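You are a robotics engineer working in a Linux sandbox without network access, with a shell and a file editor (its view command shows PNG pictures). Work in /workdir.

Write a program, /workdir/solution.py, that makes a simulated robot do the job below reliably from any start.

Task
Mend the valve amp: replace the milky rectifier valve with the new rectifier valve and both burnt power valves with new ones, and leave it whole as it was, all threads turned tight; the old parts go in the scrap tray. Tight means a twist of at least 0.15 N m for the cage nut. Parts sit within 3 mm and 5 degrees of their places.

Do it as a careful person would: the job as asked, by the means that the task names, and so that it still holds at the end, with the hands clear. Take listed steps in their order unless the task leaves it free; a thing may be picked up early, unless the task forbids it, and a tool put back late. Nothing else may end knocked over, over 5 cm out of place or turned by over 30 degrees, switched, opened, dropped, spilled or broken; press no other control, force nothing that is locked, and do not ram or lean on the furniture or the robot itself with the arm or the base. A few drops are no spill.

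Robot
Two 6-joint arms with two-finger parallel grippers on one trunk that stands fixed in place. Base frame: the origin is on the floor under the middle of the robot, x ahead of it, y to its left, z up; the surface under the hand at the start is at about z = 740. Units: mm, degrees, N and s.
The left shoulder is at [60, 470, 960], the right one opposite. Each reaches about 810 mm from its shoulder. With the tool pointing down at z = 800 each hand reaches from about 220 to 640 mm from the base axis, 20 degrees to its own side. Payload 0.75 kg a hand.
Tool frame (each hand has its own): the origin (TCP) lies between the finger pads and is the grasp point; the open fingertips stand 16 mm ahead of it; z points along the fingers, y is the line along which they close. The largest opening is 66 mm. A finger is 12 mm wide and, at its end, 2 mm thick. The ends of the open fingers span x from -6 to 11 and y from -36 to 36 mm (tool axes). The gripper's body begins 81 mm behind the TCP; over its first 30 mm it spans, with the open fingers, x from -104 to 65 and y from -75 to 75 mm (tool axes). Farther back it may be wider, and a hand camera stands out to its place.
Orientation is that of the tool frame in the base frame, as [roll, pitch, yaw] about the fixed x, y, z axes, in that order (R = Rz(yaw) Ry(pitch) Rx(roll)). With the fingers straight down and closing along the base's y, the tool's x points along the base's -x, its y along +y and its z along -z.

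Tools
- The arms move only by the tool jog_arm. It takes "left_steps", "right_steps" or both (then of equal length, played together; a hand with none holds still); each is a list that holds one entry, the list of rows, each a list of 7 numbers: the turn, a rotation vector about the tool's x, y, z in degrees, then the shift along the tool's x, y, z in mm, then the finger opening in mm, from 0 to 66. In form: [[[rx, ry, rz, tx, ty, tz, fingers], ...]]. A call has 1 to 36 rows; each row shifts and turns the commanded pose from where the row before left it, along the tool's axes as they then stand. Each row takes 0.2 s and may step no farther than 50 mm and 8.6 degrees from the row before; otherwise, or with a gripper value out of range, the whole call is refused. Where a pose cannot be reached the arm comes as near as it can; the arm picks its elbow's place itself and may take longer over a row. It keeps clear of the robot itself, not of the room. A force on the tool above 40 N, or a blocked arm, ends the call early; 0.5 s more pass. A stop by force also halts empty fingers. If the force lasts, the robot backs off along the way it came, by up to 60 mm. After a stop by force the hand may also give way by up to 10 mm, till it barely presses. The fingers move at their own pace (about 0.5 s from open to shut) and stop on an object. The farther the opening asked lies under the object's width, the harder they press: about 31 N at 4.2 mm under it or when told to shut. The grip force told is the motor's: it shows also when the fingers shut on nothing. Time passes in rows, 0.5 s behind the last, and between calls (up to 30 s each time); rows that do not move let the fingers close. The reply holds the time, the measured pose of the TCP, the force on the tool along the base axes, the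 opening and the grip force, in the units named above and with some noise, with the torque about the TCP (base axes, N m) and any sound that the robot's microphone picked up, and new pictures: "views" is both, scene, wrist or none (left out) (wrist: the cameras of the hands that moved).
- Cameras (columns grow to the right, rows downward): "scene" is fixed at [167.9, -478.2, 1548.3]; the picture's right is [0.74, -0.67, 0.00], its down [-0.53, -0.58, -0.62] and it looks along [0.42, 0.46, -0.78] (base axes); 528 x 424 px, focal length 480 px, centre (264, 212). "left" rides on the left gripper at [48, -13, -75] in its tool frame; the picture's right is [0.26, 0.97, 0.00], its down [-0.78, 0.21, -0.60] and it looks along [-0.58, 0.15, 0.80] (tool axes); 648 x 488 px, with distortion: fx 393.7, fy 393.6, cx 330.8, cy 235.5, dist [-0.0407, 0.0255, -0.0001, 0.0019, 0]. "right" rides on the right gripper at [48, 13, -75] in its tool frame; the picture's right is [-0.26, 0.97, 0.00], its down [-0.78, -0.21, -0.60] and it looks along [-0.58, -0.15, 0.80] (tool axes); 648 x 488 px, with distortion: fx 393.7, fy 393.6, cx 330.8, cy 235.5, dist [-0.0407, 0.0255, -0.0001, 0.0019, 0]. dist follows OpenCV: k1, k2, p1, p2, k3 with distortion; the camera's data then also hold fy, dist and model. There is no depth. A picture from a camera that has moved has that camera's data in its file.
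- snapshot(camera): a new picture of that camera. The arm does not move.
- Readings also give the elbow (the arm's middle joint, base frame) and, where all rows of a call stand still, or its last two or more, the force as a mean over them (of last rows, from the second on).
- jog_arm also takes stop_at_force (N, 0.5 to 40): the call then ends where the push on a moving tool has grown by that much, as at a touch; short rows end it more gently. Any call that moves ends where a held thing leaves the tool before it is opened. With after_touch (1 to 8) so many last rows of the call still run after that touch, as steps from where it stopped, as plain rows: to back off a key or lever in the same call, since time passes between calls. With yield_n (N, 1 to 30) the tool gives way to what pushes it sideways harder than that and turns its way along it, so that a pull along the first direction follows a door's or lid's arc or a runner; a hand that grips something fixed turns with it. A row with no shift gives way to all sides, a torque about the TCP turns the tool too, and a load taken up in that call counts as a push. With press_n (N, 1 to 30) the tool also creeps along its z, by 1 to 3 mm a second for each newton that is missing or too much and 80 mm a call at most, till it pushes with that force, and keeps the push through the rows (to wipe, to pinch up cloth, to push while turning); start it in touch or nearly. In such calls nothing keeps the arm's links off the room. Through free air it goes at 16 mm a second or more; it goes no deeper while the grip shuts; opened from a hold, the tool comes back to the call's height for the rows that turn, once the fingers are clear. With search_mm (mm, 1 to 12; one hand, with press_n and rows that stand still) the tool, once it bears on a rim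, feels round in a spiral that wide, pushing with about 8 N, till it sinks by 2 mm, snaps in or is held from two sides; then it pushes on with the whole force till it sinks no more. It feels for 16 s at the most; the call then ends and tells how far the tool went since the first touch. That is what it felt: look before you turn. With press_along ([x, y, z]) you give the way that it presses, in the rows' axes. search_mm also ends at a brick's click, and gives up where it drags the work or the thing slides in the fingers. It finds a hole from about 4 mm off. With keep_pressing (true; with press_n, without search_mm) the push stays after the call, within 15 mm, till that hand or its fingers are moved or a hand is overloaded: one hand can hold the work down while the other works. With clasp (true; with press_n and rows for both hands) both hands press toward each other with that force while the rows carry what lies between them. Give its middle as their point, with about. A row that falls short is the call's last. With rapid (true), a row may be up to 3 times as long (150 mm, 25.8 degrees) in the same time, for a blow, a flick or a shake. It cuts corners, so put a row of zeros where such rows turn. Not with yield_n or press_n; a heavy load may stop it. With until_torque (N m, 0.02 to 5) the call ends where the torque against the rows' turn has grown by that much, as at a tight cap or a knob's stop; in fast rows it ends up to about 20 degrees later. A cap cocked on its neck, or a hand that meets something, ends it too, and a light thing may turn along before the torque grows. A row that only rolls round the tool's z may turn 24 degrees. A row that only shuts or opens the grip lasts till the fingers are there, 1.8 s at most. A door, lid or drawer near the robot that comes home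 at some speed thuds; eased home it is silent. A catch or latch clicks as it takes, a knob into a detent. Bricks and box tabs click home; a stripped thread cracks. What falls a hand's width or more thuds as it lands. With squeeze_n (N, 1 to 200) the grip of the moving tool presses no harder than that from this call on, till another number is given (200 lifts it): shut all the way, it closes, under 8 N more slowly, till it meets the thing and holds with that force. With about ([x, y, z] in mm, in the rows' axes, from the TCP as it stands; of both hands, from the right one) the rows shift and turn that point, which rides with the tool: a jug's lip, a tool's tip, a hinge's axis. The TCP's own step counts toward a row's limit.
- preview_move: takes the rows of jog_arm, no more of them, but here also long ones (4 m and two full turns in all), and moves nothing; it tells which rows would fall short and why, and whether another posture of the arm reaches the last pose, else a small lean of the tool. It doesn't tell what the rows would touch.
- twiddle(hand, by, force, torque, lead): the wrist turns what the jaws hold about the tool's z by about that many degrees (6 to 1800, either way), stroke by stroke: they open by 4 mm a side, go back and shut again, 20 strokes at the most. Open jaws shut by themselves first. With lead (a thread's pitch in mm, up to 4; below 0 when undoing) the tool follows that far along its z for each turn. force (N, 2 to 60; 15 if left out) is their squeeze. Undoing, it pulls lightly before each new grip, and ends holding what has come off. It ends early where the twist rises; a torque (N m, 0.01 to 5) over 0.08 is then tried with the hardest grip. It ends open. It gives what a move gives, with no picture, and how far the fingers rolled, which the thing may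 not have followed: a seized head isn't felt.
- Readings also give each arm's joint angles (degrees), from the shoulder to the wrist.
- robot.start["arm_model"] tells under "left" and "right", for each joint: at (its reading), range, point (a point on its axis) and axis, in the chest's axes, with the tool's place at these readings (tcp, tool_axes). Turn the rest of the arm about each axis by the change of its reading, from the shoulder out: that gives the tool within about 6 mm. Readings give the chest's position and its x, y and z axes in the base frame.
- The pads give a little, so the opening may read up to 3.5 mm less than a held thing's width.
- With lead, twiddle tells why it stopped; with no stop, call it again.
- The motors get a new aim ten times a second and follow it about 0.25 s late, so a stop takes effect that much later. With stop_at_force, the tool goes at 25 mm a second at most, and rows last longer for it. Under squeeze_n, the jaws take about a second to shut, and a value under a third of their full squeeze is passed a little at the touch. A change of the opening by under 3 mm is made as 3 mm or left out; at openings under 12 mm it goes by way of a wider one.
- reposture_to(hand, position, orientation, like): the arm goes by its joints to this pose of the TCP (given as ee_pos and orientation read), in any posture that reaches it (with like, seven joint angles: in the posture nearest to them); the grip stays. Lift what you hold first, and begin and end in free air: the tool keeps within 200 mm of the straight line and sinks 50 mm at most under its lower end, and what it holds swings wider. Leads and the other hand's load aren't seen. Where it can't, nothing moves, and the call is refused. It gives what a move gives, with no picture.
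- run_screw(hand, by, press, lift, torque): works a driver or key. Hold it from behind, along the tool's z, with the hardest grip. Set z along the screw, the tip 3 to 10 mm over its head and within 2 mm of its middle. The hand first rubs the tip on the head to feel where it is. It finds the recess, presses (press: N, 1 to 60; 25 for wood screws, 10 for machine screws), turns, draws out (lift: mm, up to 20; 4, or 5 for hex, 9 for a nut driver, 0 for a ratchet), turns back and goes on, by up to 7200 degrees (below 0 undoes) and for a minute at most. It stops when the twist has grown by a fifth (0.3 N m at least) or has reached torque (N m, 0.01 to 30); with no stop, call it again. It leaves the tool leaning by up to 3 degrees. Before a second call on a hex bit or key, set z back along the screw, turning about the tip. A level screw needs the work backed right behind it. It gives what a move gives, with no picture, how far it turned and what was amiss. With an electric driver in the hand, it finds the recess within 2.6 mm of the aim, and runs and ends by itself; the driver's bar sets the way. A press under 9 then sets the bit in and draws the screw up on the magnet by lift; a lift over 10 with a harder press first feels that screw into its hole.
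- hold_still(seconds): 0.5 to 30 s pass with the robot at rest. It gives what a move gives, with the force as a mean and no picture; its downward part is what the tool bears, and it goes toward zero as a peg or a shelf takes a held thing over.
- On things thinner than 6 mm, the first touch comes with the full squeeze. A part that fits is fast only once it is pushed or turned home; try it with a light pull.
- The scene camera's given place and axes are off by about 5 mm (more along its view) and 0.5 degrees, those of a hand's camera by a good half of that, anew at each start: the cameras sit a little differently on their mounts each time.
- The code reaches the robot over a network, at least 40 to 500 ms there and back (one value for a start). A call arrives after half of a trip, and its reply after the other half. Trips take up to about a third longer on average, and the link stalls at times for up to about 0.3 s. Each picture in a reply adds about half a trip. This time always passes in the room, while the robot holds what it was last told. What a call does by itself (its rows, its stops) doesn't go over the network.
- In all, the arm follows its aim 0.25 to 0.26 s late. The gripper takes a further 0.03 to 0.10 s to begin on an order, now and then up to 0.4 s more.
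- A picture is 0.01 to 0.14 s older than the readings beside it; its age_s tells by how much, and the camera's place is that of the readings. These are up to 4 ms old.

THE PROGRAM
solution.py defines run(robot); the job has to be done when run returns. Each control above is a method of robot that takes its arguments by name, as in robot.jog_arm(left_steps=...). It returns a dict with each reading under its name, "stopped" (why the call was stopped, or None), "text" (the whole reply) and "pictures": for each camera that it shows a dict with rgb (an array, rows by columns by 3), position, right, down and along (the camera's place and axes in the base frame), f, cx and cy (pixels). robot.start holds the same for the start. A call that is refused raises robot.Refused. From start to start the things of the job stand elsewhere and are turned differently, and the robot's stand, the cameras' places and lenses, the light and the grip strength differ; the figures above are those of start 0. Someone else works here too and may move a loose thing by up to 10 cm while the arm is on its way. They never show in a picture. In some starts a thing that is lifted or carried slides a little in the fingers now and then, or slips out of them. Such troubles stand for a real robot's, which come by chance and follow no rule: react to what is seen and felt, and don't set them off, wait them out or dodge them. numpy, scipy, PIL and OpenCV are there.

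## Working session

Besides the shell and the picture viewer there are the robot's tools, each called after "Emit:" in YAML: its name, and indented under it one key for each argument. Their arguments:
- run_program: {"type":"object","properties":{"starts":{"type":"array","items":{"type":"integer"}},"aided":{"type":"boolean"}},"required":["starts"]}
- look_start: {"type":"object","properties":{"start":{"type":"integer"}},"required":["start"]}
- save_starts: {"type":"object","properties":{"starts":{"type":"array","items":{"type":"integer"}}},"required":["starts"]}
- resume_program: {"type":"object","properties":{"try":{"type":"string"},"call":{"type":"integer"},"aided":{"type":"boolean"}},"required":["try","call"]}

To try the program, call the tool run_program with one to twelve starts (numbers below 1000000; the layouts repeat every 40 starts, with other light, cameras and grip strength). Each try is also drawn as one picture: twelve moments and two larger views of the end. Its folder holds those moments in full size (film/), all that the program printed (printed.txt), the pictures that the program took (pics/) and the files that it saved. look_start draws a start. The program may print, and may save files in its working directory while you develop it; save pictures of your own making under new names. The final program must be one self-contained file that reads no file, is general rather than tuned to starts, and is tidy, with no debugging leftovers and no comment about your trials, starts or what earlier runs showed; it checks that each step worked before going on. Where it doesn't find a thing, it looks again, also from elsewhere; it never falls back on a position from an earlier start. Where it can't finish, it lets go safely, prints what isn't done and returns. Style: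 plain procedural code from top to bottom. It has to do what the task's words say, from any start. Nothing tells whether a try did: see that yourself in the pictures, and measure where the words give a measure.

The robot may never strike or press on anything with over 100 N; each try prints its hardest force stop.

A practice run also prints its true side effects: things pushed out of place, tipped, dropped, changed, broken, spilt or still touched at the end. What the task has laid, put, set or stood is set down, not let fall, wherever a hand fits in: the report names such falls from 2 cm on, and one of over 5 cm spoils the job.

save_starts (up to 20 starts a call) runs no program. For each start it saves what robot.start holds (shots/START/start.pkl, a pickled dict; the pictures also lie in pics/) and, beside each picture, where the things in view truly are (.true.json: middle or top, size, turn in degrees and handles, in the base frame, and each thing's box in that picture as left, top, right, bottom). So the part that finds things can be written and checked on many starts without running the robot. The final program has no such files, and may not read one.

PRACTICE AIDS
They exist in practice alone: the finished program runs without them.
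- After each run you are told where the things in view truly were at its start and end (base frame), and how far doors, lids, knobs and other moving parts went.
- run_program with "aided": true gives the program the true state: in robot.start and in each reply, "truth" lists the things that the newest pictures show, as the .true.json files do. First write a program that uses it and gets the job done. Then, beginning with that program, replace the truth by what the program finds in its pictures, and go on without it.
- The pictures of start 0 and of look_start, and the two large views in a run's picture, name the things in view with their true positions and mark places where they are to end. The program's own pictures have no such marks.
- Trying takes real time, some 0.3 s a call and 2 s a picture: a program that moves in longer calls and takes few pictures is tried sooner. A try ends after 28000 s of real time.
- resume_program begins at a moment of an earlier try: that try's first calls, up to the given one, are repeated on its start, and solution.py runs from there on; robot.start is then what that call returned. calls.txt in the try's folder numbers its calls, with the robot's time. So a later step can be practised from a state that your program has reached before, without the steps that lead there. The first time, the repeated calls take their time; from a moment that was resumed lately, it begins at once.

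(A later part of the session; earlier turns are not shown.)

View /workdir/v/sc0.png

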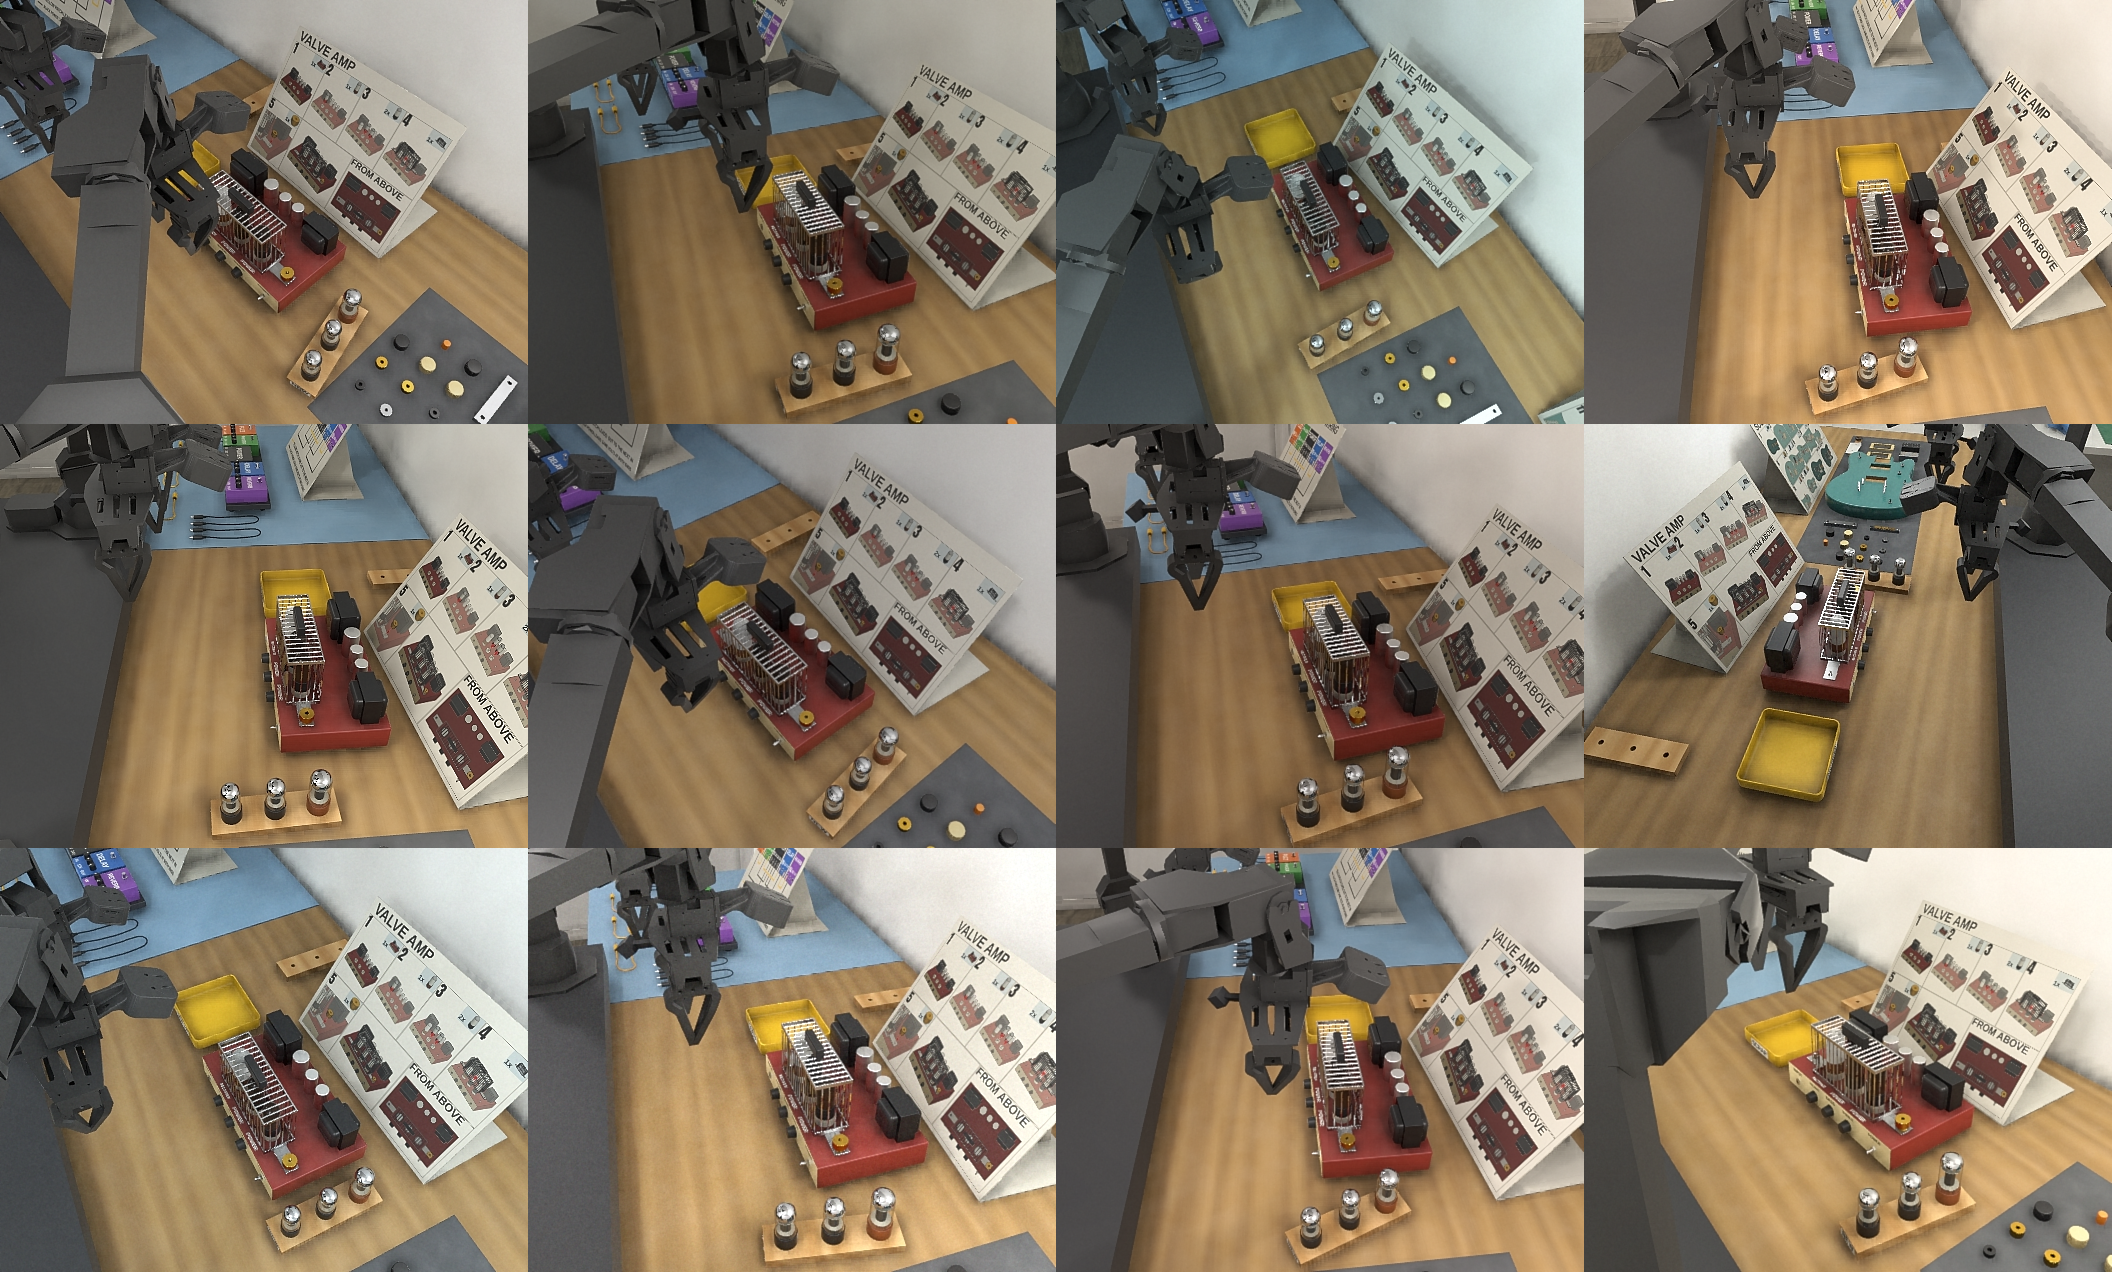

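```bash
cd /workdir; cat > tab.py <<'E'
import json,pickle
for s in range(20,40):
    t=json.load(open(f'shots/{s}/pics/000_scene.true.json'))['things']
    d=pickle.load(open(f'shots/{s}/start.pkl','rb'))
    print(s,'cam',d['pictures']['scene']['position'],d['pictures']['scene']['f'],'L',d['left_ee_pos'],d['left_orientation'],'R',d['right_ee_pos'],d['right_orientation'])
    print('   ',' | '.join(f"{x['name'].replace('valve','v').replace('rectifier','r').replace('power','p')} {[int(a) for a in x.get('centre',x.get('top'))]} {x.get('yaw')}" for x in t if x['name'] in ('valve amplifier','scrap tray','valve holder','new rectifier valve','cage nut','milky rectifier valve')))
names={}
for s in range(40):
  for c in ('scene','left','right'):
    for x in json.load(open(f'shots/{s}/pics/000_{c}.true.json'))['things']:
        names.setdefault(x['name'],set()).add((tuple(x.get('centre',x.get('top'))),x.get('yaw'),tuple(x.get('size',()))))
for n,v in names.items(): print(n,len(v),list(v)[:3])
for s in range(40):
    d=pickle.load(open(f'shots/{s}/start.pkl','rb'))
    print(s,[(d['pictures'][c]['f'],d['pictures'][c]['cx'],d['pictures'][c]['cy'],d['pictures'][c]['rgb'].shape[:2],list(map(float,d['pictures'][c].get('dist',[])))) for c in ('scene','right')])
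E
python3 tab.py
```

```text
20 cam [ 294.4 -478.9 1595.6] 453.4 L [282.3, 68.0, 1063.4] [179.4, -0.4, 179.8] R [310.1, -171.4, 1064.4] [-179.5, -0.4, 180.0]
    new r v [519, -281, 789] -95.0 | cage nut [501, -174, 806] -90.0 | milky r v [501, 7, 841] -90.0 | scrap tray [537, 230, 744] -90.0 | v holder [455, -275, 748] -95.0 | v amplifier [540, -50, 800] -90.0 | scrap tray [537, 230, 755] -90.0
21 cam [ 287.5 -649.8 1443.9] 550.9 L [361.4, 674.4, 1048.9] [-178.8, -1.7, 180.0] R [303.7, -182.5, 1127.7] [-179.6, -0.3, -179.9]
    new r v [609, -313, 789] -96.0 | cage nut [501, -174, 806] -90.0 | milky r v [501, 7, 841] -90.0 | scrap tray [537, 230, 744] -90.0
22 cam [ 108.3 -664.9 1358.2] 548.7 L [281.2, 72.2, 1063.2] [179.3, -0.3, 180.0] R [308.6, -174.2, 1085.0] [-179.6, -0.4, -180.0]
    new r v [563, -319, 789] -93.0 | cage nut [501, -174, 806] -90.0 | milky r v [501, 7, 841] -90.0 | scrap tray [537, 230, 744] -90.0 | v amplifier [540, -50, 800] -90.0 | v holder [499, -316, 748] -93.0 | scrap tray [537, 230, 755] -90.0
23 cam [ 215.6 -639.9 1470.6] 487.3 L [282.5, 64.9, 1063.0] [179.3, -0.3, -180.0] R [306.5, -177.2, 1090.5] [-179.5, -0.4, -179.9]
    new r v [524, -316, 789] -88.0 | cage nut [501, -174, 806] -90.0 | milky r v [501, 7, 841] -90.0 | scrap tray [537, 230, 744] -90.0 | v holder [460, -318, 748] -88.0 | v amplifier [540, -50, 800] -90.0
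24 cam [ 199.4 -663.5 1348.6] 546.1 L [281.6, 68.7, 1063.3] [179.4, -0.4, 179.9] R [358.0, -216.3, 1064.9] [-179.6, -0.4, -179.9]
    new r v [609, -257, 789] -75.0 | cage nut [501, -174, 806] -90.0 | milky r v [501, 7, 841] -90.0 | scrap tray [537, 230, 744] -90.0 | v holder [547, -273, 748] -75.0 | v amplifier [540, -50, 800] -90.0 | scrap tray [537, 230, 755] -90.0
25 cam [  80.4 -703.1 1805. ] 582.5 L [280.6, 76.4, 1064.0] [179.5, -0.3, 179.8] R [338.9, -245.8, 1095.1] [-179.6, -0.3, -179.9]
    new r v [543, -284, 789] -76.0 | cage nut [501, -174, 806] -90.0 | milky r v [501, 7, 841] -90.0 | scrap tray [537, 230, 744] -90.0 | v holder [481, -299, 748] -76.0 | v amplifier [540, -50, 800] -90.0 | scrap tray [537, 230, 755] -90.0
26 cam [ 178.1  141.5 1733.6] 485.7 L [275.6, 89.9, 1063.8] [179.4, -0.4, 179.9] R [373.5, -249.9, 1064.3] [-179.7, -0.6, -179.9]
    new r v [481, -298, 789] -92.0 | cage nut [501, -174, 806] -90.0 | milky r v [501, 7, 841] -90.0 | scrap tray [537, 230, 744] -90.0 | v holder [417, -295, 748] -92.0 | v amplifier [540, -50, 800] -90.0
27 cam [ -80.6  653.  1640.5] 421.1 L [360.8, 675.4, 1049.3] [-178.8, -1.7, 180.0] R [358.4, -215.6, 1064.3] [-179.6, -0.5, -179.9]
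    new r v [494, -262, 789] -71.0 | cage nut [501, -174, 806] -90.0 | milky r v [501, 7, 841] -90.0 | scrap tray [537, 230, 744] -90.0 | v holder [434, -283, 748] -71.0
28 cam [ 141.3 -921.1 1601.7] 582.5 L [282.7, 66.2, 1062.5] [179.2, -0.4, 179.9] R [317.5, -156.6, 1064.3] [-179.5, -0.5, -180.0]
    new r v [598, -309, 789] -112.0 | cage nut [501, -174, 806] -90.0 | milky r v [501, 7, 841] -90.0 | scrap tray [537, 230, 744] -90.0 | v amplifier [540, -50, 800] -90.0 | v holder [538, -285, 748] -112.0 | scrap tray [537, 230, 755] -90.0
29 cam [ 293.1 -484.5 1571.5] 470.9 L [273.1, 99.3, 1064.2] [179.4, -0.3, 179.9] R [352.6, -224.7, 1064.7] [-179.7, -0.6, -179.9]
    new r v [549, -258, 789] -75.0 | cage nut [501, -174, 806] -90.0 | milky r v [501, 7, 841] -90.0 | scrap tray [537, 230, 744] -90.0 | v holder [488, -275, 748] -75.0 | v amplifier [540, -50, 800] -90.0
30 cam [ 354.1 -560.1 1535.6] 505.8 L [273.0, 99.3, 1090.9] [179.4, -0.3, 180.0] R [306.9, -177.4, 1109.3] [-179.5, -0.3, 180.0]
    new r v [609, -308, 789] -105.0 | cage nut [501, -174, 806] -90.0 | milky r v [501, 7, 841] -90.0 | scrap tray [537, 230, 744] -90.0 | v amplifier [540, -50, 800] -90.0 | scrap tray [537, 230, 755] -90.0
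31 cam [ 280.2 -574.5 1571. ] 460.0 L [283.6, 62.6, 1063.1] [179.3, -0.4, -180.0] R [348.9, -231.4, 1064.6] [-179.5, -0.3, -179.9]
    new r v [533, -313, 789] -87.0 | cage nut [501, -174, 806] -90.0 | milky r v [501, 7, 841] -90.0 | scrap tray [537, 230, 744] -90.0 | v holder [469, -316, 748] -87.0 | v amplifier [540, -50, 800] -90.0
32 cam [  51.1 -808.7 1670.1] 582.5 L [285.8, 51.9, 1063.9] [179.5, -0.3, 179.9] R [309.4, -172.5, 1064.6] [-179.5, -0.4, -179.9]
    new r v [593, -257, 789] -78.0 | cage nut [501, -174, 806] -90.0 | milky r v [501, 7, 841] -90.0 | scrap tray [537, 230, 744] -90.0 | v holder [530, -270, 748] -78.0 | v amplifier [540, -50, 800] -90.0 | scrap tray [537, 230, 755] -90.0
33 cam [ 274.3 -514.9 1606.2] 440.4 L [278.0, 84.6, 1063.3] [179.3, -0.3, -180.0] R [314.8, -162.9, 1065.3] [-179.7, -0.4, -179.9]
    new r v [510, -294, 789] -86.0 | cage nut [501, -174, 806] -90.0 | milky r v [501, 7, 841] -90.0 | scrap tray [537, 230, 744] -90.0 | v holder [446, -299, 748] -86.0 | v amplifier [540, -50, 800] -90.0 | scrap tray [537, 230, 755] -90.0
34 cam [  77.4 -615.4 1834.6] 582.5 L [280.6, 73.1, 1063.6] [179.3, -0.3, 180.0] R [298.4, -190.5, 1117.4] [-179.7, -0.2, 180.0]
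    new r v [566, -264, 789] -82.0 | cage nut [501, -174, 806] -90.0 | milky r v [501, 7, 841] -90.0 | scrap tray [537, 230, 744] -90.0 | v amplifier [540, -50, 800] -90.0 | v holder [502, -273, 748] -82.0 | scrap tray [537, 230, 755] -90.0
35 cam [ 112.6 -980.2 1529.9] 582.5 L [284.5, 55.0, 1062.5] [179.3, -0.4, -180.0] R [333.0, -253.5, 1065.2] [-179.6, -0.4, -179.9]
    new r v [503, -278, 789] -71.0 | cage nut [501, -174, 806] -90.0 | milky r v [501, 7, 841] -90.0 | scrap tray [537, 230, 744] -90.0 | v holder [443, -298, 748] -71.0 | v amplifier [540, -50, 800] -90.0
36 cam [ -21.2 -888.6 1500.7] 582.5 L [274.8, 93.4, 1063.5] [179.3, -0.4, -180.0] R [346.8, -234.2, 1064.7] [-179.6, -0.4, -179.9]
    new r v [545, -249, 789] -78.0 | cage nut [501, -174, 806] -90.0 | milky r v [501, 7, 841] -90.0 | scrap tray [537, 230, 744] -90.0 | v holder [483, -263, 748] -78.0 | v amplifier [540, -50, 800] -90.0
37 cam [ 285.7 -632.  1400.1] 505.6 L [283.0, 65.4, 1063.3] [179.3, -0.2, -180.0] R [313.1, -166.2, 1064.4] [-179.5, -0.4, 180.0]
    new r v [586, -254, 789] -78.0 | cage nut [501, -174, 806] -90.0 | milky r v [501, 7, 841] -90.0 | scrap tray [537, 230, 744] -90.0 | v amplifier [540, -50, 800] -90.0 | v holder [523, -267, 748] -78.0 | scrap tray [537, 230, 755] -90.0
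38 cam [ 124.3 -877.1 1646.5] 582.5 L [274.3, 95.6, 1064.1] [179.4, -0.3, -180.0] R [360.2, -212.8, 1064.7] [-179.5, -0.4, -179.9]
    new r v [618, -307, 789] -100.0 | cage nut [501, -174, 806] -90.0 | milky r v [501, 7, 841] -90.0 | scrap tray [537, 230, 744] -90.0 | v holder [555, -296, 748] -100.0 | v amplifier [540, -50, 800] -90.0
39 cam [ 195.4 -665.8 1856.1] 582.5 L [284.8, 56.5, 1094.3] [179.3, -0.3, 180.0] R [317.2, -158.3, 1064.6] [-179.6, -0.4, -179.9]
    new r v [538, -255, 789] -91.0 | cage nut [501, -174, 806] -90.0 | milky r v [501, 7, 841] -90.0 | scrap tray [537, 230, 744] -90.0 | v holder [474, -255, 748] -91.0 | v amplifier [540, -50, 800] -90.0
valve cage 1 [((501.0, -50.0, 854.0), -90.0, (270.0, 58.0, 120.0))]
new rectifier valve 40 [((530.0, -298.0, 789.0), -85.0, (35.0, 35.0, 90.0)), ((563.0, -319.0, 789.0), -93.0, (35.0, 35.0, 90.0)), ((522.0, -277.0, 789.0), -85.0, (35.0, 35.0, 90.0))]
new power valve 80 [((398.0, -295.0, 785.0), -92.0, (32.0, 32.0, 82.0)), ((481.0, -301.0, 785.0), -96.0, (32.0, 32.0, 82.0)), ((417.0, -295.0, 785.0), -92.0, (32.0, 32.0, 82.0))]
cage nut 1 [((501.0, -174.0, 806.0), -90.0, (24.0, 24.0, 18.0))]
milky rectifier valve 1 [((501.0, 7.0, 841.0), -90.0, (35.0, 35.0, 90.0))]
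burnt power valve 2 [((501.0, -107.0, 837.0), -90.0, (32.0, 32.0, 82.0)), ((501.0, -50.0, 837.0), -90.0, (32.0, 32.0, 82.0))]
scrap tray 2 [((537.0, 230.0, 755.0), -90.0, (150.0, 150.0, 30.0)), ((537.0, 230.0, 744.0), -90.0, (138.0, 138.0))]
valve holder 37 [((506.0, -275.0, 748.0), -107.0, (56.0, 188.0, 16.0)), ((474.0, -297.0, 748.0), -92.0, (56.0, 188.0, 16.0)), ((488.0, -275.0, 748.0), -75.0, (56.0, 188.0, 16.0))]
valve amplifier 1 [((540.0, -50.0, 800.0), -90.0, (300.0, 194.0, 120.0))]
tailpiece spacer 1 [((472.0, -385.0, 746.0), -90.0, (16.0, 16.0, 8.0))]
thumb nut 2 [((527.0, -385.0, 748.0), -90.0, (19.0, 19.0, 12.0)), ((527.0, -440.0, 748.0), -90.0, (19.0, 19.0, 12.0))]
thumbwheel 2 [((472.0, -495.0, 746.0), -90.0, (19.0, 19.0, 8.0)), ((472.0, -440.0, 746.0), -90.0, (19.0, 19.0, 8.0))]
tone knob 1 [((582.0, -385.0, 750.0), -90.0, (25.0, 25.0, 16.0))]
power plug 4 [((310.0, 630.0, 746.0), -60.0, (12.0, 12.0, 46.0)), ((310.0, 590.0, 746.0), 80.0, (12.0, 12.0, 46.0)), ((310.0, 555.0, 746.0), -60.0, (12.0, 12.0, 46.0))]
power lead 2 [((409.0, 535.0, 743.0), None, ()), ((409.0, 610.0, 743.0), None, ())]
pedalboard 1 [((455.0, 930.0, 782.0), -90.0, (564.0, 130.0, 84.0))]
0 [(479.5, 264.0, 212.0, (424, 528), []), (393.7, 330.8, 235.5, (488, 648), [-0.0407, 0.0255, -0.0001, 0.0019, 0.0])]
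1 [(520.1, 264.0, 212.0, (424, 528), []), (393.7, 330.8, 235.5, (488, 648), [-0.0407, 0.0255, -0.0001, 0.0019, 0.0])]
2 [(427.0, 264.0, 212.0, (424, 528), []), (393.7, 330.8, 235.5, (488, 648), [-0.0407, 0.0255, -0.0001, 0.0019, 0.0])]
3 [(495.1, 264.0, 212.0, (424, 528), []), (393.7, 330.8, 235.5, (488, 648), [-0.0407, 0.0255, -0.0001, 0.0019, 0.0])]
4 [(509.5, 264.0, 212.0, (424, 528), []), (393.7, 330.8, 235.5, (488, 648), [-0.0407, 0.0255, -0.0001, 0.0019, 0.0])]
5 [(507.3, 264.0, 212.0, (424, 528), []), (393.7, 330.8, 235.5, (488, 648), [-0.0407, 0.0255, -0.0001, 0.0019, 0.0])]
6 [(509.9, 264.0, 212.0, (424, 528), []), (393.7, 330.8, 235.5, (488, 648), [-0.0407, 0.0255, -0.0001, 0.0019, 0.0])]
7 [(444.3, 264.0, 212.0, (424, 528), []), (393.7, 330.8, 235.5, (488, 648), [-0.0407, 0.0255, -0.0001, 0.0019, 0.0])]
8 [(503.0, 264.0, 212.0, (424, 528), []), (393.7, 330.8, 235.5, (488, 648), [-0.0407, 0.0255, -0.0001, 0.0019, 0.0])]
9 [(522.8, 264.0, 212.0, (424, 528), []), (393.7, 330.8, 235.5, (488, 648), [-0.0407, 0.0255, -0.0001, 0.0019, 0.0])]
10 [(500.4, 264.0, 212.0, (424, 528), []), (393.7, 330.8, 235.5, (488, 648), [-0.0407, 0.0255, -0.0001, 0.0019, 0.0])]
11 [(528.6, 264.0, 212.0, (424, 528), []), (393.7, 330.8, 235.5, (488, 648), [-0.0407, 0.0255, -0.0001, 0.0019, 0.0])]
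12 [(582.5, 264.0, 212.0, (424, 528), []), (393.7, 330.8, 235.5, (488, 648), [-0.0407, 0.0255, -0.0001, 0.0019, 0.0])]
13 [(473.6, 264.0, 212.0, (424, 528), []), (393.7, 330.8, 235.5, (488, 648), [-0.0407, 0.0255, -0.0001, 0.0019, 0.0])]
14 [(506.3, 264.0, 212.0, (424, 528), []), (393.7, 330.8, 235.5, (488, 648), [-0.0407, 0.0255, -0.0001, 0.0019, 0.0])]
15 [(525.0, 264.0, 212.0, (424, 528), []), (393.7, 330.8, 235.5, (488, 648), [-0.0407, 0.0255, -0.0001, 0.0019, 0.0])]
16 [(559.4, 264.0, 212.0, (424, 528), []), (393.7, 330.8, 235.5, (488, 648), [-0.0407, 0.0255, -0.0001, 0.0019, 0.0])]
17 [(529.5, 264.0, 212.0, (424, 528), []), (393.7, 330.8, 235.5, (488, 648), [-0.0407, 0.0255, -0.0001, 0.0019, 0.0])]
18 [(448.9, 264.0, 212.0, (424, 528), []), (393.7, 330.8, 235.5, (488, 648), [-0.0407, 0.0255, -0.0001, 0.0019, 0.0])]
19 [(582.5, 264.0, 212.0, (424, 528), []), (393.7, 330.8, 235.5, (488, 648), [-0.0407, 0.0255, -0.0001, 0.0019, 0.0])]
20 [(453.4, 264.0, 212.0, (424, 528), []), (393.7, 330.8, 235.5, (488, 648), [-0.0407, 0.0255, -0.0001, 0.0019, 0.0])]
21 [(550.9, 264.0, 212.0, (424, 528), []), (393.7, 330.8, 235.5, (488, 648), [-0.0407, 0.0255, -0.0001, 0.0019, 0.0])]
22 [(548.7, 264.0, 212.0, (424, 528), []), (393.7, 330.8, 235.5, (488, 648), [-0.0407, 0.0255, -0.0001, 0.0019, 0.0])]
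23 [(487.3, 264.0, 212.0, (424, 528), []), (393.7, 330.8, 235.5, (488, 648), [-0.0407, 0.0255, -0.0001, 0.0019, 0.0])]
24 [(546.1, 264.0, 212.0, (424, 528), []), (393.7, 330.8, 235.5, (488, 648), [-0.0407, 0.0255, -0.0001, 0.0019, 0.0])]
25 [(582.5, 264.0, 212.0, (424, 528), []), (393.7, 330.8, 235.5, (488, 648), [-0.0407, 0.0255, -0.0001, 0.0019, 0.0])]
26 [(485.7, 264.0, 212.0, (424, 528), []), (393.7, 330.8, 235.5, (488, 648), [-0.0407, 0.0255, -0.0001, 0.0019, 0.0])]
27 [(421.1, 264.0, 212.0, (424, 528), []), (393.7, 330.8, 235.5, (488, 648), [-0.0407, 0.0255, -0.0001, 0.0019, 0.0])]
28 [(582.5, 264.0, 212.0, (424, 528), []), (393.7, 330.8, 235.5, (488, 648), [-0.0407, 0.0255, -0.0001, 0.0019, 0.0])]
29 [(470.9, 264.0, 212.0, (424, 528), []), (393.7, 330.8, 235.5, (488, 648), [-0.0407, 0.0255, -0.0001, 0.0019, 0.0])]
30 [(505.8, 264.0, 212.0, (424, 528), []), (393.7, 330.8, 235.5, (488, 648), [-0.0407, 0.0255, -0.0001, 0.0019, 0.0])]
31 [(460.0, 264.0, 212.0, (424, 528), []), (393.7, 330.8, 235.5, (488, 648), [-0.0407, 0.0255, -0.0001, 0.0019, 0.0])]
32 [(582.5, 264.0, 212.0, (424, 528), []), (393.7, 330.8, 235.5, (488, 648), [-0.0407, 0.0255, -0.0001, 0.0019, 0.0])]
33 [(440.4, 264.0, 212.0, (424, 528), []), (393.7, 330.8, 235.5, (488, 648), [-0.0407, 0.0255, -0.0001, 0.0019, 0.0])]
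34 [(582.5, 264.0, 212.0, (424, 528), []), (393.7, 330.8, 235.5, (488, 648), [-0.0407, 0.0255, -0.0001, 0.0019, 0.0])]
35 [(582.5, 264.0, 212.0, (424, 528), []), (393.7, 330.8, 235.5, (488, 648), [-0.0407, 0.0255, -0.0001, 0.0019, 0.0])]
36 [(582.5, 264.0, 212.0, (424, 528), []), (393.7, 330.8, 235.5, (488, 648), [-0.0407, 0.0255, -0.0001, 0.0019, 0.0])]
37 [(505.6, 264.0, 212.0, (424, 528), []), (393.7, 330.8, 235.5, (488, 648), [-0.0407, 0.0255, -0.0001, 0.0019, 0.0])]
38 [(582.5, 264.0, 212.0, (424, 528), []), (393.7, 330.8, 235.5, (488, 648), [-0.0407, 0.0255, -0.0001, 0.0019, 0.0])]
39 [(582.5, 264.0, 212.0, (424, 528), []), (393.7, 330.8, 235.5, (488, 648), [-0.0407, 0.0255, -0.0001, 0.0019, 0.0])]
```

View /workdir/v/sc1.png

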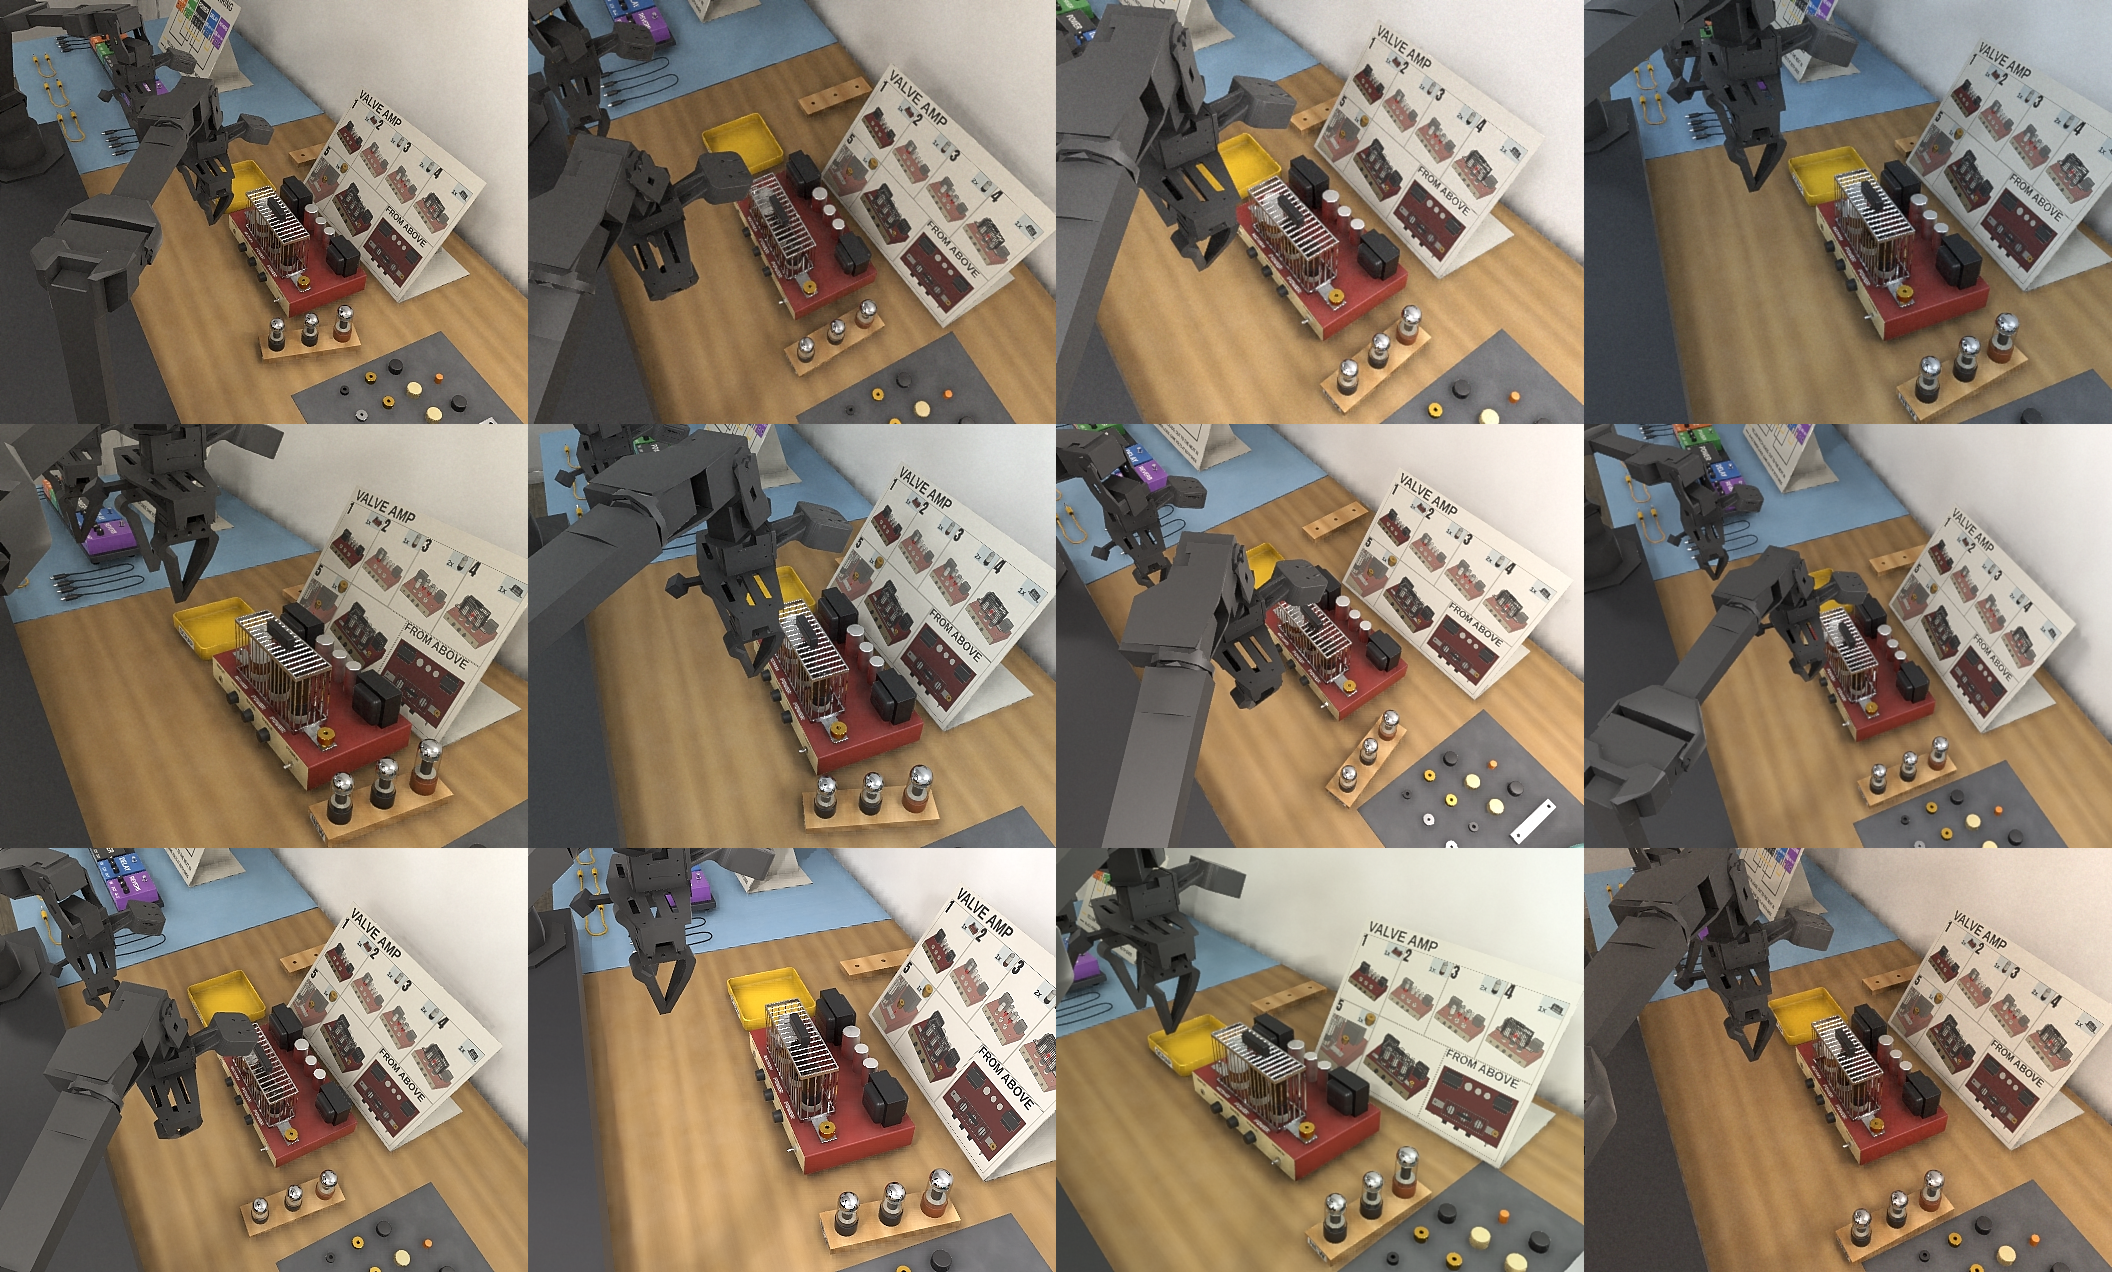

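```bash
cd /workdir; cat > solution.py <<'E'
import numpy as np, pickle, os
from scipy.spatial.transform import Rotation as Rot

def pose(r,h):
    return np.array(r[h+'_ee_pos'],float), Rot.from_euler('xyz',r[h+'_orientation'],degrees=True).as_matrix()
def down(yaw=0,pitch=0,roll=0):
    return Rot.from_euler('z',yaw,degrees=True).as_matrix()@Rot.from_euler('xy',[roll,pitch],degrees=True).as_matrix()@np.diag([-1.,1,-1])
def run(robot):
    print(os.getcwd(), os.listdir('.'), [a for a in dir(robot) if not a.startswith('_')])
    r=robot.start
    cmd={h:pose(r,h) for h in ('left','right')}
    log=[]
    def go(h,p,R,g=66,views='wrist',**k):
        p0,R0=cmd[h]; p=np.array(p,float)
        rv=Rot.from_matrix(R0.T@R).as_rotvec()
        n=int(max(1,np.ceil(np.linalg.norm(p-p0)/30),np.ceil(np.degrees(np.linalg.norm(rv))/8)))
        rows=[];Rc=R0
        for i in range(n):
            rows.append([*np.degrees(rv/n),*(Rc.T@(p-p0)/n),g]); Rc=Rc@Rot.from_rotvec(rv/n).as_matrix()
        rows+= [[0,0,0,0,0,0,g]]*2
        rows=[[float(a) for a in x] for x in rows]
        r=robot.jog_arm(**{h+'_steps':[rows]},views=views,**k)
        cmd[h]=(p,R)
        pm,Rm=pose(r,h)
        print(h,'cmd',p,'err',np.round(pm-p,1),np.round(np.degrees(Rot.from_matrix(Rm@R.T).as_rotvec()),2),r['stopped'],r[h+'_wrist_force'],r[h+'_joint angles'],r['t'])
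        log.append(r)
        return r
    r=go('left',[300,300,1060],down())
    print(r['text']); print({k:v for k,v in r.items() if k not in('pictures','text')})
    go('right',[480,-60,1080],down(0,-25))
    go('right',[560,-60,1040],down(0,-25))
    go('right',[500,-50,1020],down(0,20))
    go('right',[470,-50,980],down(0,0))
    go('right',[501,-174,960],down(0,0))
    go('right',[501,-174,900],down(0,0))
    go('right',[501,-174,900],down(45,0))
    go('right',[501,-174,900],down(90,0))
    go('right',[484,-302,900],down(13,0))
    go('right',[420,-316,870],down(13,0))
    go('right',[350,-250,1000],down(0,0))
    go('left',[501,74,960],down(0,0))
    go('left',[501,74,900],down(-60,0))
    go('left',[501,230,950],down(0,0))
    pickle.dump(log,open('log.pkl','wb'))
E
```

```text
(no output)
```

Emit:
run_program:
  starts: [0]
  aided: true

```text
start 0: the program ran to its end; ended at 38 s after 15 calls; force stops 0; side effects: none; picture: runs/004_start0/film.png
truly, at the start (base frame, mm): valve cage middle [501.0, -50.0, 854.0], turned -90.0 degrees; new rectifier valve middle [547.0, -287.0, 789.0], turned -77.0 degrees; new power valve middle [484.0, -302.0, 785.0], turned -77.0 degrees; new power valve middle [422.0, -316.0, 785.0], turned -77.0 degrees; cage nut middle [501.0, -174.0, 806.0], turned -90.0 degrees; milky rectifier valve middle [501.0, 7.0, 841.0], turned -90.0 degrees; burnt power valve middle [501.0, -50.0, 837.0], turned -90.0 degrees; burnt power valve middle [501.0, -107.0, 837.0], turned -90.0 degrees; scrap tray top [537.0, 230.0, 744.0], turned -90.0 degrees; valve holder middle [484.0, -302.0, 748.0], turned -77.0 degrees; valve amplifier middle [540.0, -50.0, 800.0], turned -90.0 degrees
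truly, at the end (base frame, mm): valve cage middle [501.0, -50.0, 854.0], turned -90.0 degrees; new rectifier valve middle [547.0, -287.0, 789.0], turned -77.0 degrees; new power valve middle [484.0, -302.0, 785.0], turned -77.0 degrees; new power valve middle [422.0, -316.0, 785.0], turned -77.0 degrees; cage nut middle [501.0, -174.0, 806.0], turned -90.0 degrees; milky rectifier valve middle [501.0, 7.0, 841.0], turned -90.0 degrees; burnt power valve middle [501.0, -50.0, 837.0], turned -90.0 degrees; burnt power valve middle [501.0, -107.0, 837.0], turned -90.0 degrees; scrap tray top [537.0, 230.0, 744.0], turned -90.0 degrees; scrap tray middle [537.0, 230.0, 755.0], turned -90.0 degrees; valve holder middle [484.0, -302.0, 748.0], turned -77.0 degrees; tailpiece spacer middle [472.0, -385.0, 746.0], turned -90.0 degrees; thumb nut middle [527.0, -385.0, 748.0], turned -90.0 degrees; thumbwheel middle [472.0, -440.0, 746.0], turned -90.0 degrees; thumb nut middle [527.0, -440.0, 748.0], turned -90.0 degrees; tone knob middle [582.0, -385.0, 750.0], turned -90.0 degrees
 {'name': 'valve holder', 'centre': [484.0, -302.0, 748.0], 'size': [56.0, 188.0, 16.0], 'yaw': -77.0, 'tilt': 0, 'foot_top_z': [740.0, 756.0]}, {'name': 'valve amplifier', 'centre': [540.0, -50.0, 800.0], 'size': [300.0, 194.0, 120.0], 'yaw': -90.0, 'tilt': 0, 'foot_top_z': [740.0, 860.0]}, {'name': 'power plug', 'centre': [310.0, 590.0, 746.0], 'size': [12.0, 12.0, 46.0], 'yaw': 80.0, 'tilt': 90, 'foot_top_z': [740.0, 752.0]}]}
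right cmd [ 480.  -60. 1080.] err [-8.4 -5.3  1.3] [-0.09  1.4  -0.04] None [-2.0, -2.4, -0.5] [50.7, 46.2, 0.0, 16.0, -18.5, 101.7, 44.3] 5.0
right cmd [ 560.  -60. 1040.] err [-80.3  -6.3  40.8] [ 0.55  0.6  -0.25] None [-0.2, -0.2, 1.4] [50.0, 48.2, 0.0, 12.4, -18.6, 102.2, 43.6] 6.4
right cmd [ 500.  -50. 1020.] err [-22.1 -16.1  55.5] [ 2.00e-01 -4.34e+01  1.00e-02] None [-1.7, -0.8, -1.0] [50.0, 47.1, 0.0, 15.5, -17.9, 101.2, 43.9] 7.9
right cmd [470. -50. 980.] err [ 15.8 -16.1  25.6] [ -1.2  -42.01   0.27] None [3.8, 5.3, 0.3] [54.4, 30.4, 0.0, 66.1, -38.5, 62.7, 65.8] 10.1
right cmd [ 501. -174.  960.] err [ 21.5 -13.8  57.9] [-5.60e-01 -4.19e+01  3.00e-02] None [4.3, 4.1, -0.2] [40.8, 16.3, 0.0, 86.1, -35.5, 49.5, 57.4] 12.6
right cmd [ 501. -174.  900.] err [ 57.8 -16.5  90.5] [  0.65 -42.9   -0.39] None [-3.6, -2.8, -0.7] [37.4, 22.1, 0.0, 83.2, -35.9, 44.0, 57.2] 14.5
right cmd [ 501. -174.  900.] err [ 59.9 -16.9  91.4] [  0.55 -43.45  -0.35] None [-2.4, -1.8, 0.4] [37.4, 22.1, 0.0, 83.2, -36.6, 43.8, 12.6] 17.2
right cmd [ 501. -174.  900.] err [ 60.8 -16.   90.8] [  0.69 -43.5   -0.49] None [-1.7, -0.5, 0.4] [37.4, 22.3, 0.0, 83.0, -36.6, 43.7, -32.2] 19.9
right cmd [ 484. -302.  900.] err [ 65.2 -15.4  62.5] [-3.000e-02 -4.181e+01 -2.000e-02] None [4.2, 2.3, -0.3] [23.2, 11.4, 0.0, 104.5, -33.0, 28.8, 34.3] 23.4
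right cmd [ 420. -316.  870.] err [104.2 -13.9  43.8] [  0.76 -43.84  -0.43] None [-0.2, -0.4, 1.4] [23.0, 11.3, 0.0, 116.6, -56.1, 18.3, 59.3] 25.5
right cmd [ 350. -250. 1000.] err [ 35.8 -16.5 -48.2] [-2.50e-01 -4.29e+01 -2.00e-02] None [2.8, 2.6, -1.0] [47.2, -5.7, 0.0, 129.4, -54.7, 37.9, 86.4] 28.2
left cmd [501.  74. 960.] err [-16.3  18.8   7.3] [-0.1  0.3  0. ] None [-3.7, 3.7, -0.7] [41.5, 55.7, 0.0, 17.4, 0.3, 107.1, 41.6] 31.7
left cmd [501.  74. 900.] err [-18.6  20.9 -10.3] [0.93 1.58 0.21] None [-1.2, 1.2, -1.6] [41.5, 51.4, 0.0, 40.8, 0.3, 89.6, -18.3] 34.8
left cmd [501. 230. 950.] err [-16.8  19.   -4.9] [ 0.2  1.7 -0.3] None [5.7, -3.0, 0.2] [27.3, 27.0, 0.0, 73.6, 0.6, 81.0, 26.8] 37.9
```

```bash
cd /workdir; ls -R runs/004_start0 | head -70; head -c 3000 runs/004_start0/printed.txt; cat runs/004_start0/calls.txt | cut -c1-250
```

```text
runs/004_start0:
calls.txt
film
film.png
log.pkl
pics
printed.txt
solution.py

runs/004_start0/film:
00_0s.png
01_5s.png
02_5s.png
03_10s.png
04_17s.png
05_17s.png
06_23s.png
07_23s.png
08_32s.png
09_38s.png
10_38s.png
11_38s.png

runs/004_start0/pics:
000_left.json
000_left.png
000_right.json
000_right.png
000_scene.json
000_scene.png
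001_left.json
001_left.png
002_right.json
002_right.png
004_right.json
004_right.png
005_right.json
005_right.png
006_right.json
006_right.png
008_right.json
008_right.png
009_right.json
009_right.png
010_right.json
010_right.png
012_right.json
012_right.png
013_right.json
013_right.png
015_right.json
015_right.png
016_right.json
016_right.png
017_left.json
017_left.png
019_left.json
019_left.png
020_left.json
020_left.png
/workdir/runs/004_start0 ['.link', 'solution.py', 'printed.txt', 'pics'] ['Refused', 'start']
left cmd [ 300.  300. 1060.] err [ 1.3 -1.5 -2.9] [ 0.2  0.5 -0. ] None [2.6, -3.0, 2.1] [35.3, -11.6, 0.0, 103.3, 0.2, 88.8, 35.3] 2.5
t: 2.5
left_ee_pos: [301.3, 298.5, 1057.1]
left_orientation: [179.8, -0.5, -180.0]
left_wrist_force: [2.6, -3.0, 2.1]
left_mean force: [2.86, -1.61, 1.54]
left_wrist_torque: [0.08, 0.04, 0.05]
left_finger_gap: 66.1
left_finger_force: 0.0
left_joint angles: [35.3, -11.6, 0.0, 103.3, 0.2, 88.8, 35.3]
left_elbow: [58.0, 471.0, 1266.1]
right_ee_pos: [311.6, -167.7, 1110.0]
right_orientation: [-179.6, -0.5, -179.9]
right_wrist_force: [-0.3, -1.0, -0.1]
right_mean force: [-0.79, -0.74, -0.9]
right_wrist_torque: [0.04, -0.03, 0.03]
right_finger_gap: 66.1
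right_finger_force: 0.0
right_joint angles: [50.2, 8.2, 0.0, 70.1, 0.2, 102.3, 50.1]
right_elbow: [125.1, -392.0, 1248.8]
left joints allow a turn about the tool's z of: [210.0, -140.0]
chest position: [0.0, 0.1, 960.0]
chest axes: [[1.0, 0.0, 0.0], [0.0, 1.0, 0.0], [0.0, 0.0, 1.0]]
{'stopped': None, 't': 2.5, 'left_ee_pos': [301.3, 298.5, 1057.1], 'left_orientation': [179.8, -0.5, -180.0], 'left_wrist_force': [2.6, -3.0, 2.1], 'left_mean force': [2.86, -1.61, 1.54], 'left_wrist_torque': [0.08, 0.04, 0.05], 'left_finger_gap': 66.1, 'left_finger_force': 0.0, 'left_joint angles': [35.3, -11.6, 0.0, 103.3, 0.2, 88.8, 35.3], 'left_elbow': [58.0, 471.0, 1266.1], 'right_ee_pos': [311.6, -167.7, 1110.0], 'right_orientation': [-179.6, -0.5, -179.9], 'right_wrist_force': [-0.3, -1.0, -0.1], 'right_mean force': [-0.79, -0.74, -0.9], 'right_wrist_torque': [0.04, -0.03, 0.03], 'right_finger_gap': 66.1, 'right_finger_force': 0.0, 'right_joint angles': [50.2, 8.2, 0.0, 70.1, 0.2, 102.3, 50.1], 'right_elbow': [125.1, -392.0, 1248.8], "left joints allow a turn about the tool's z of": [210.0, -140.0], 'chest position': [0.0, 0.1, 960.0], 'chest axes': [[1.0, 0.0, 0.0], [0.0, 1.0, 0.0], [0.0, 0.0, 1.0]], 'truth': [{'name': 'valve cage', 'centre': [501.0, -50.0, 854.0], 'size': [270.0, 58.0, 120.0], 'yaw': -90.0, 'tilt': 0, 'foot_top_z': [794.0, 914.0]}, {'name': 'new rectifier valve', 'centre': [547.0, -287.0, 789.0], 'size': [35.0, 35.0, 90.0], 'yaw': -77.0, 'tilt': 0, 'foot_top_z': [744.0, 834.0]}, {'name': 'new power valve', 'centre': [484.0, -302.0, 785.0], 'size': [32.0, 32.0, 82.0], 'yaw': -77.0, 'tilt': 0, 'foot_top_z': [744.0, 826.0]}, {'name': 'new power valve', 'centre': [422.0, -316.0, 785.0], 'size': [32.0, 32.0, 82.0], 'yaw': -77.0, 'tilt': 0, 'foot_top_z': [744.0, 826.0]}, {'name':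 'cage nut', 'centre': [501.0, -174.0, 806.0], 'size': [24.0, 24.0, 18.0], 'yaw': -90.0, 'tilt': 0, 'foot_top_z': [797.0, 815.0]}, {'name': 'milky rectifier valve', 'centre': [501.0, 7.0, 841.0], 'size': [35.0, 35.0, 90.0], 'yaw': -90.0, 'tilt': 0, 'foot_top_z': [796.0, 886.0]}, {'name': 'burnt power valve', 'centre': [501.0, -50.0, 837.0], 'size': [32.0, 32.0, 82.0], 'yaw': -90.0, 'tilt': 0, 'foot_top_z'1 2.5 s jog_arm
2 5.0 s jog_arm
3 6.4 s jog_arm
4 7.9 s jog_arm
5 10.1 s jog_arm
6 12.6 s jog_arm
7 14.5 s jog_arm
8 17.2 s jog_arm
9 19.9 s jog_arm
10 23.4 s jog_arm
11 25.5 s jog_arm
12 28.2 s jog_arm
13 31.7 s jog_arm
14 34.8 s jog_arm
15 37.9 s jog_arm
```

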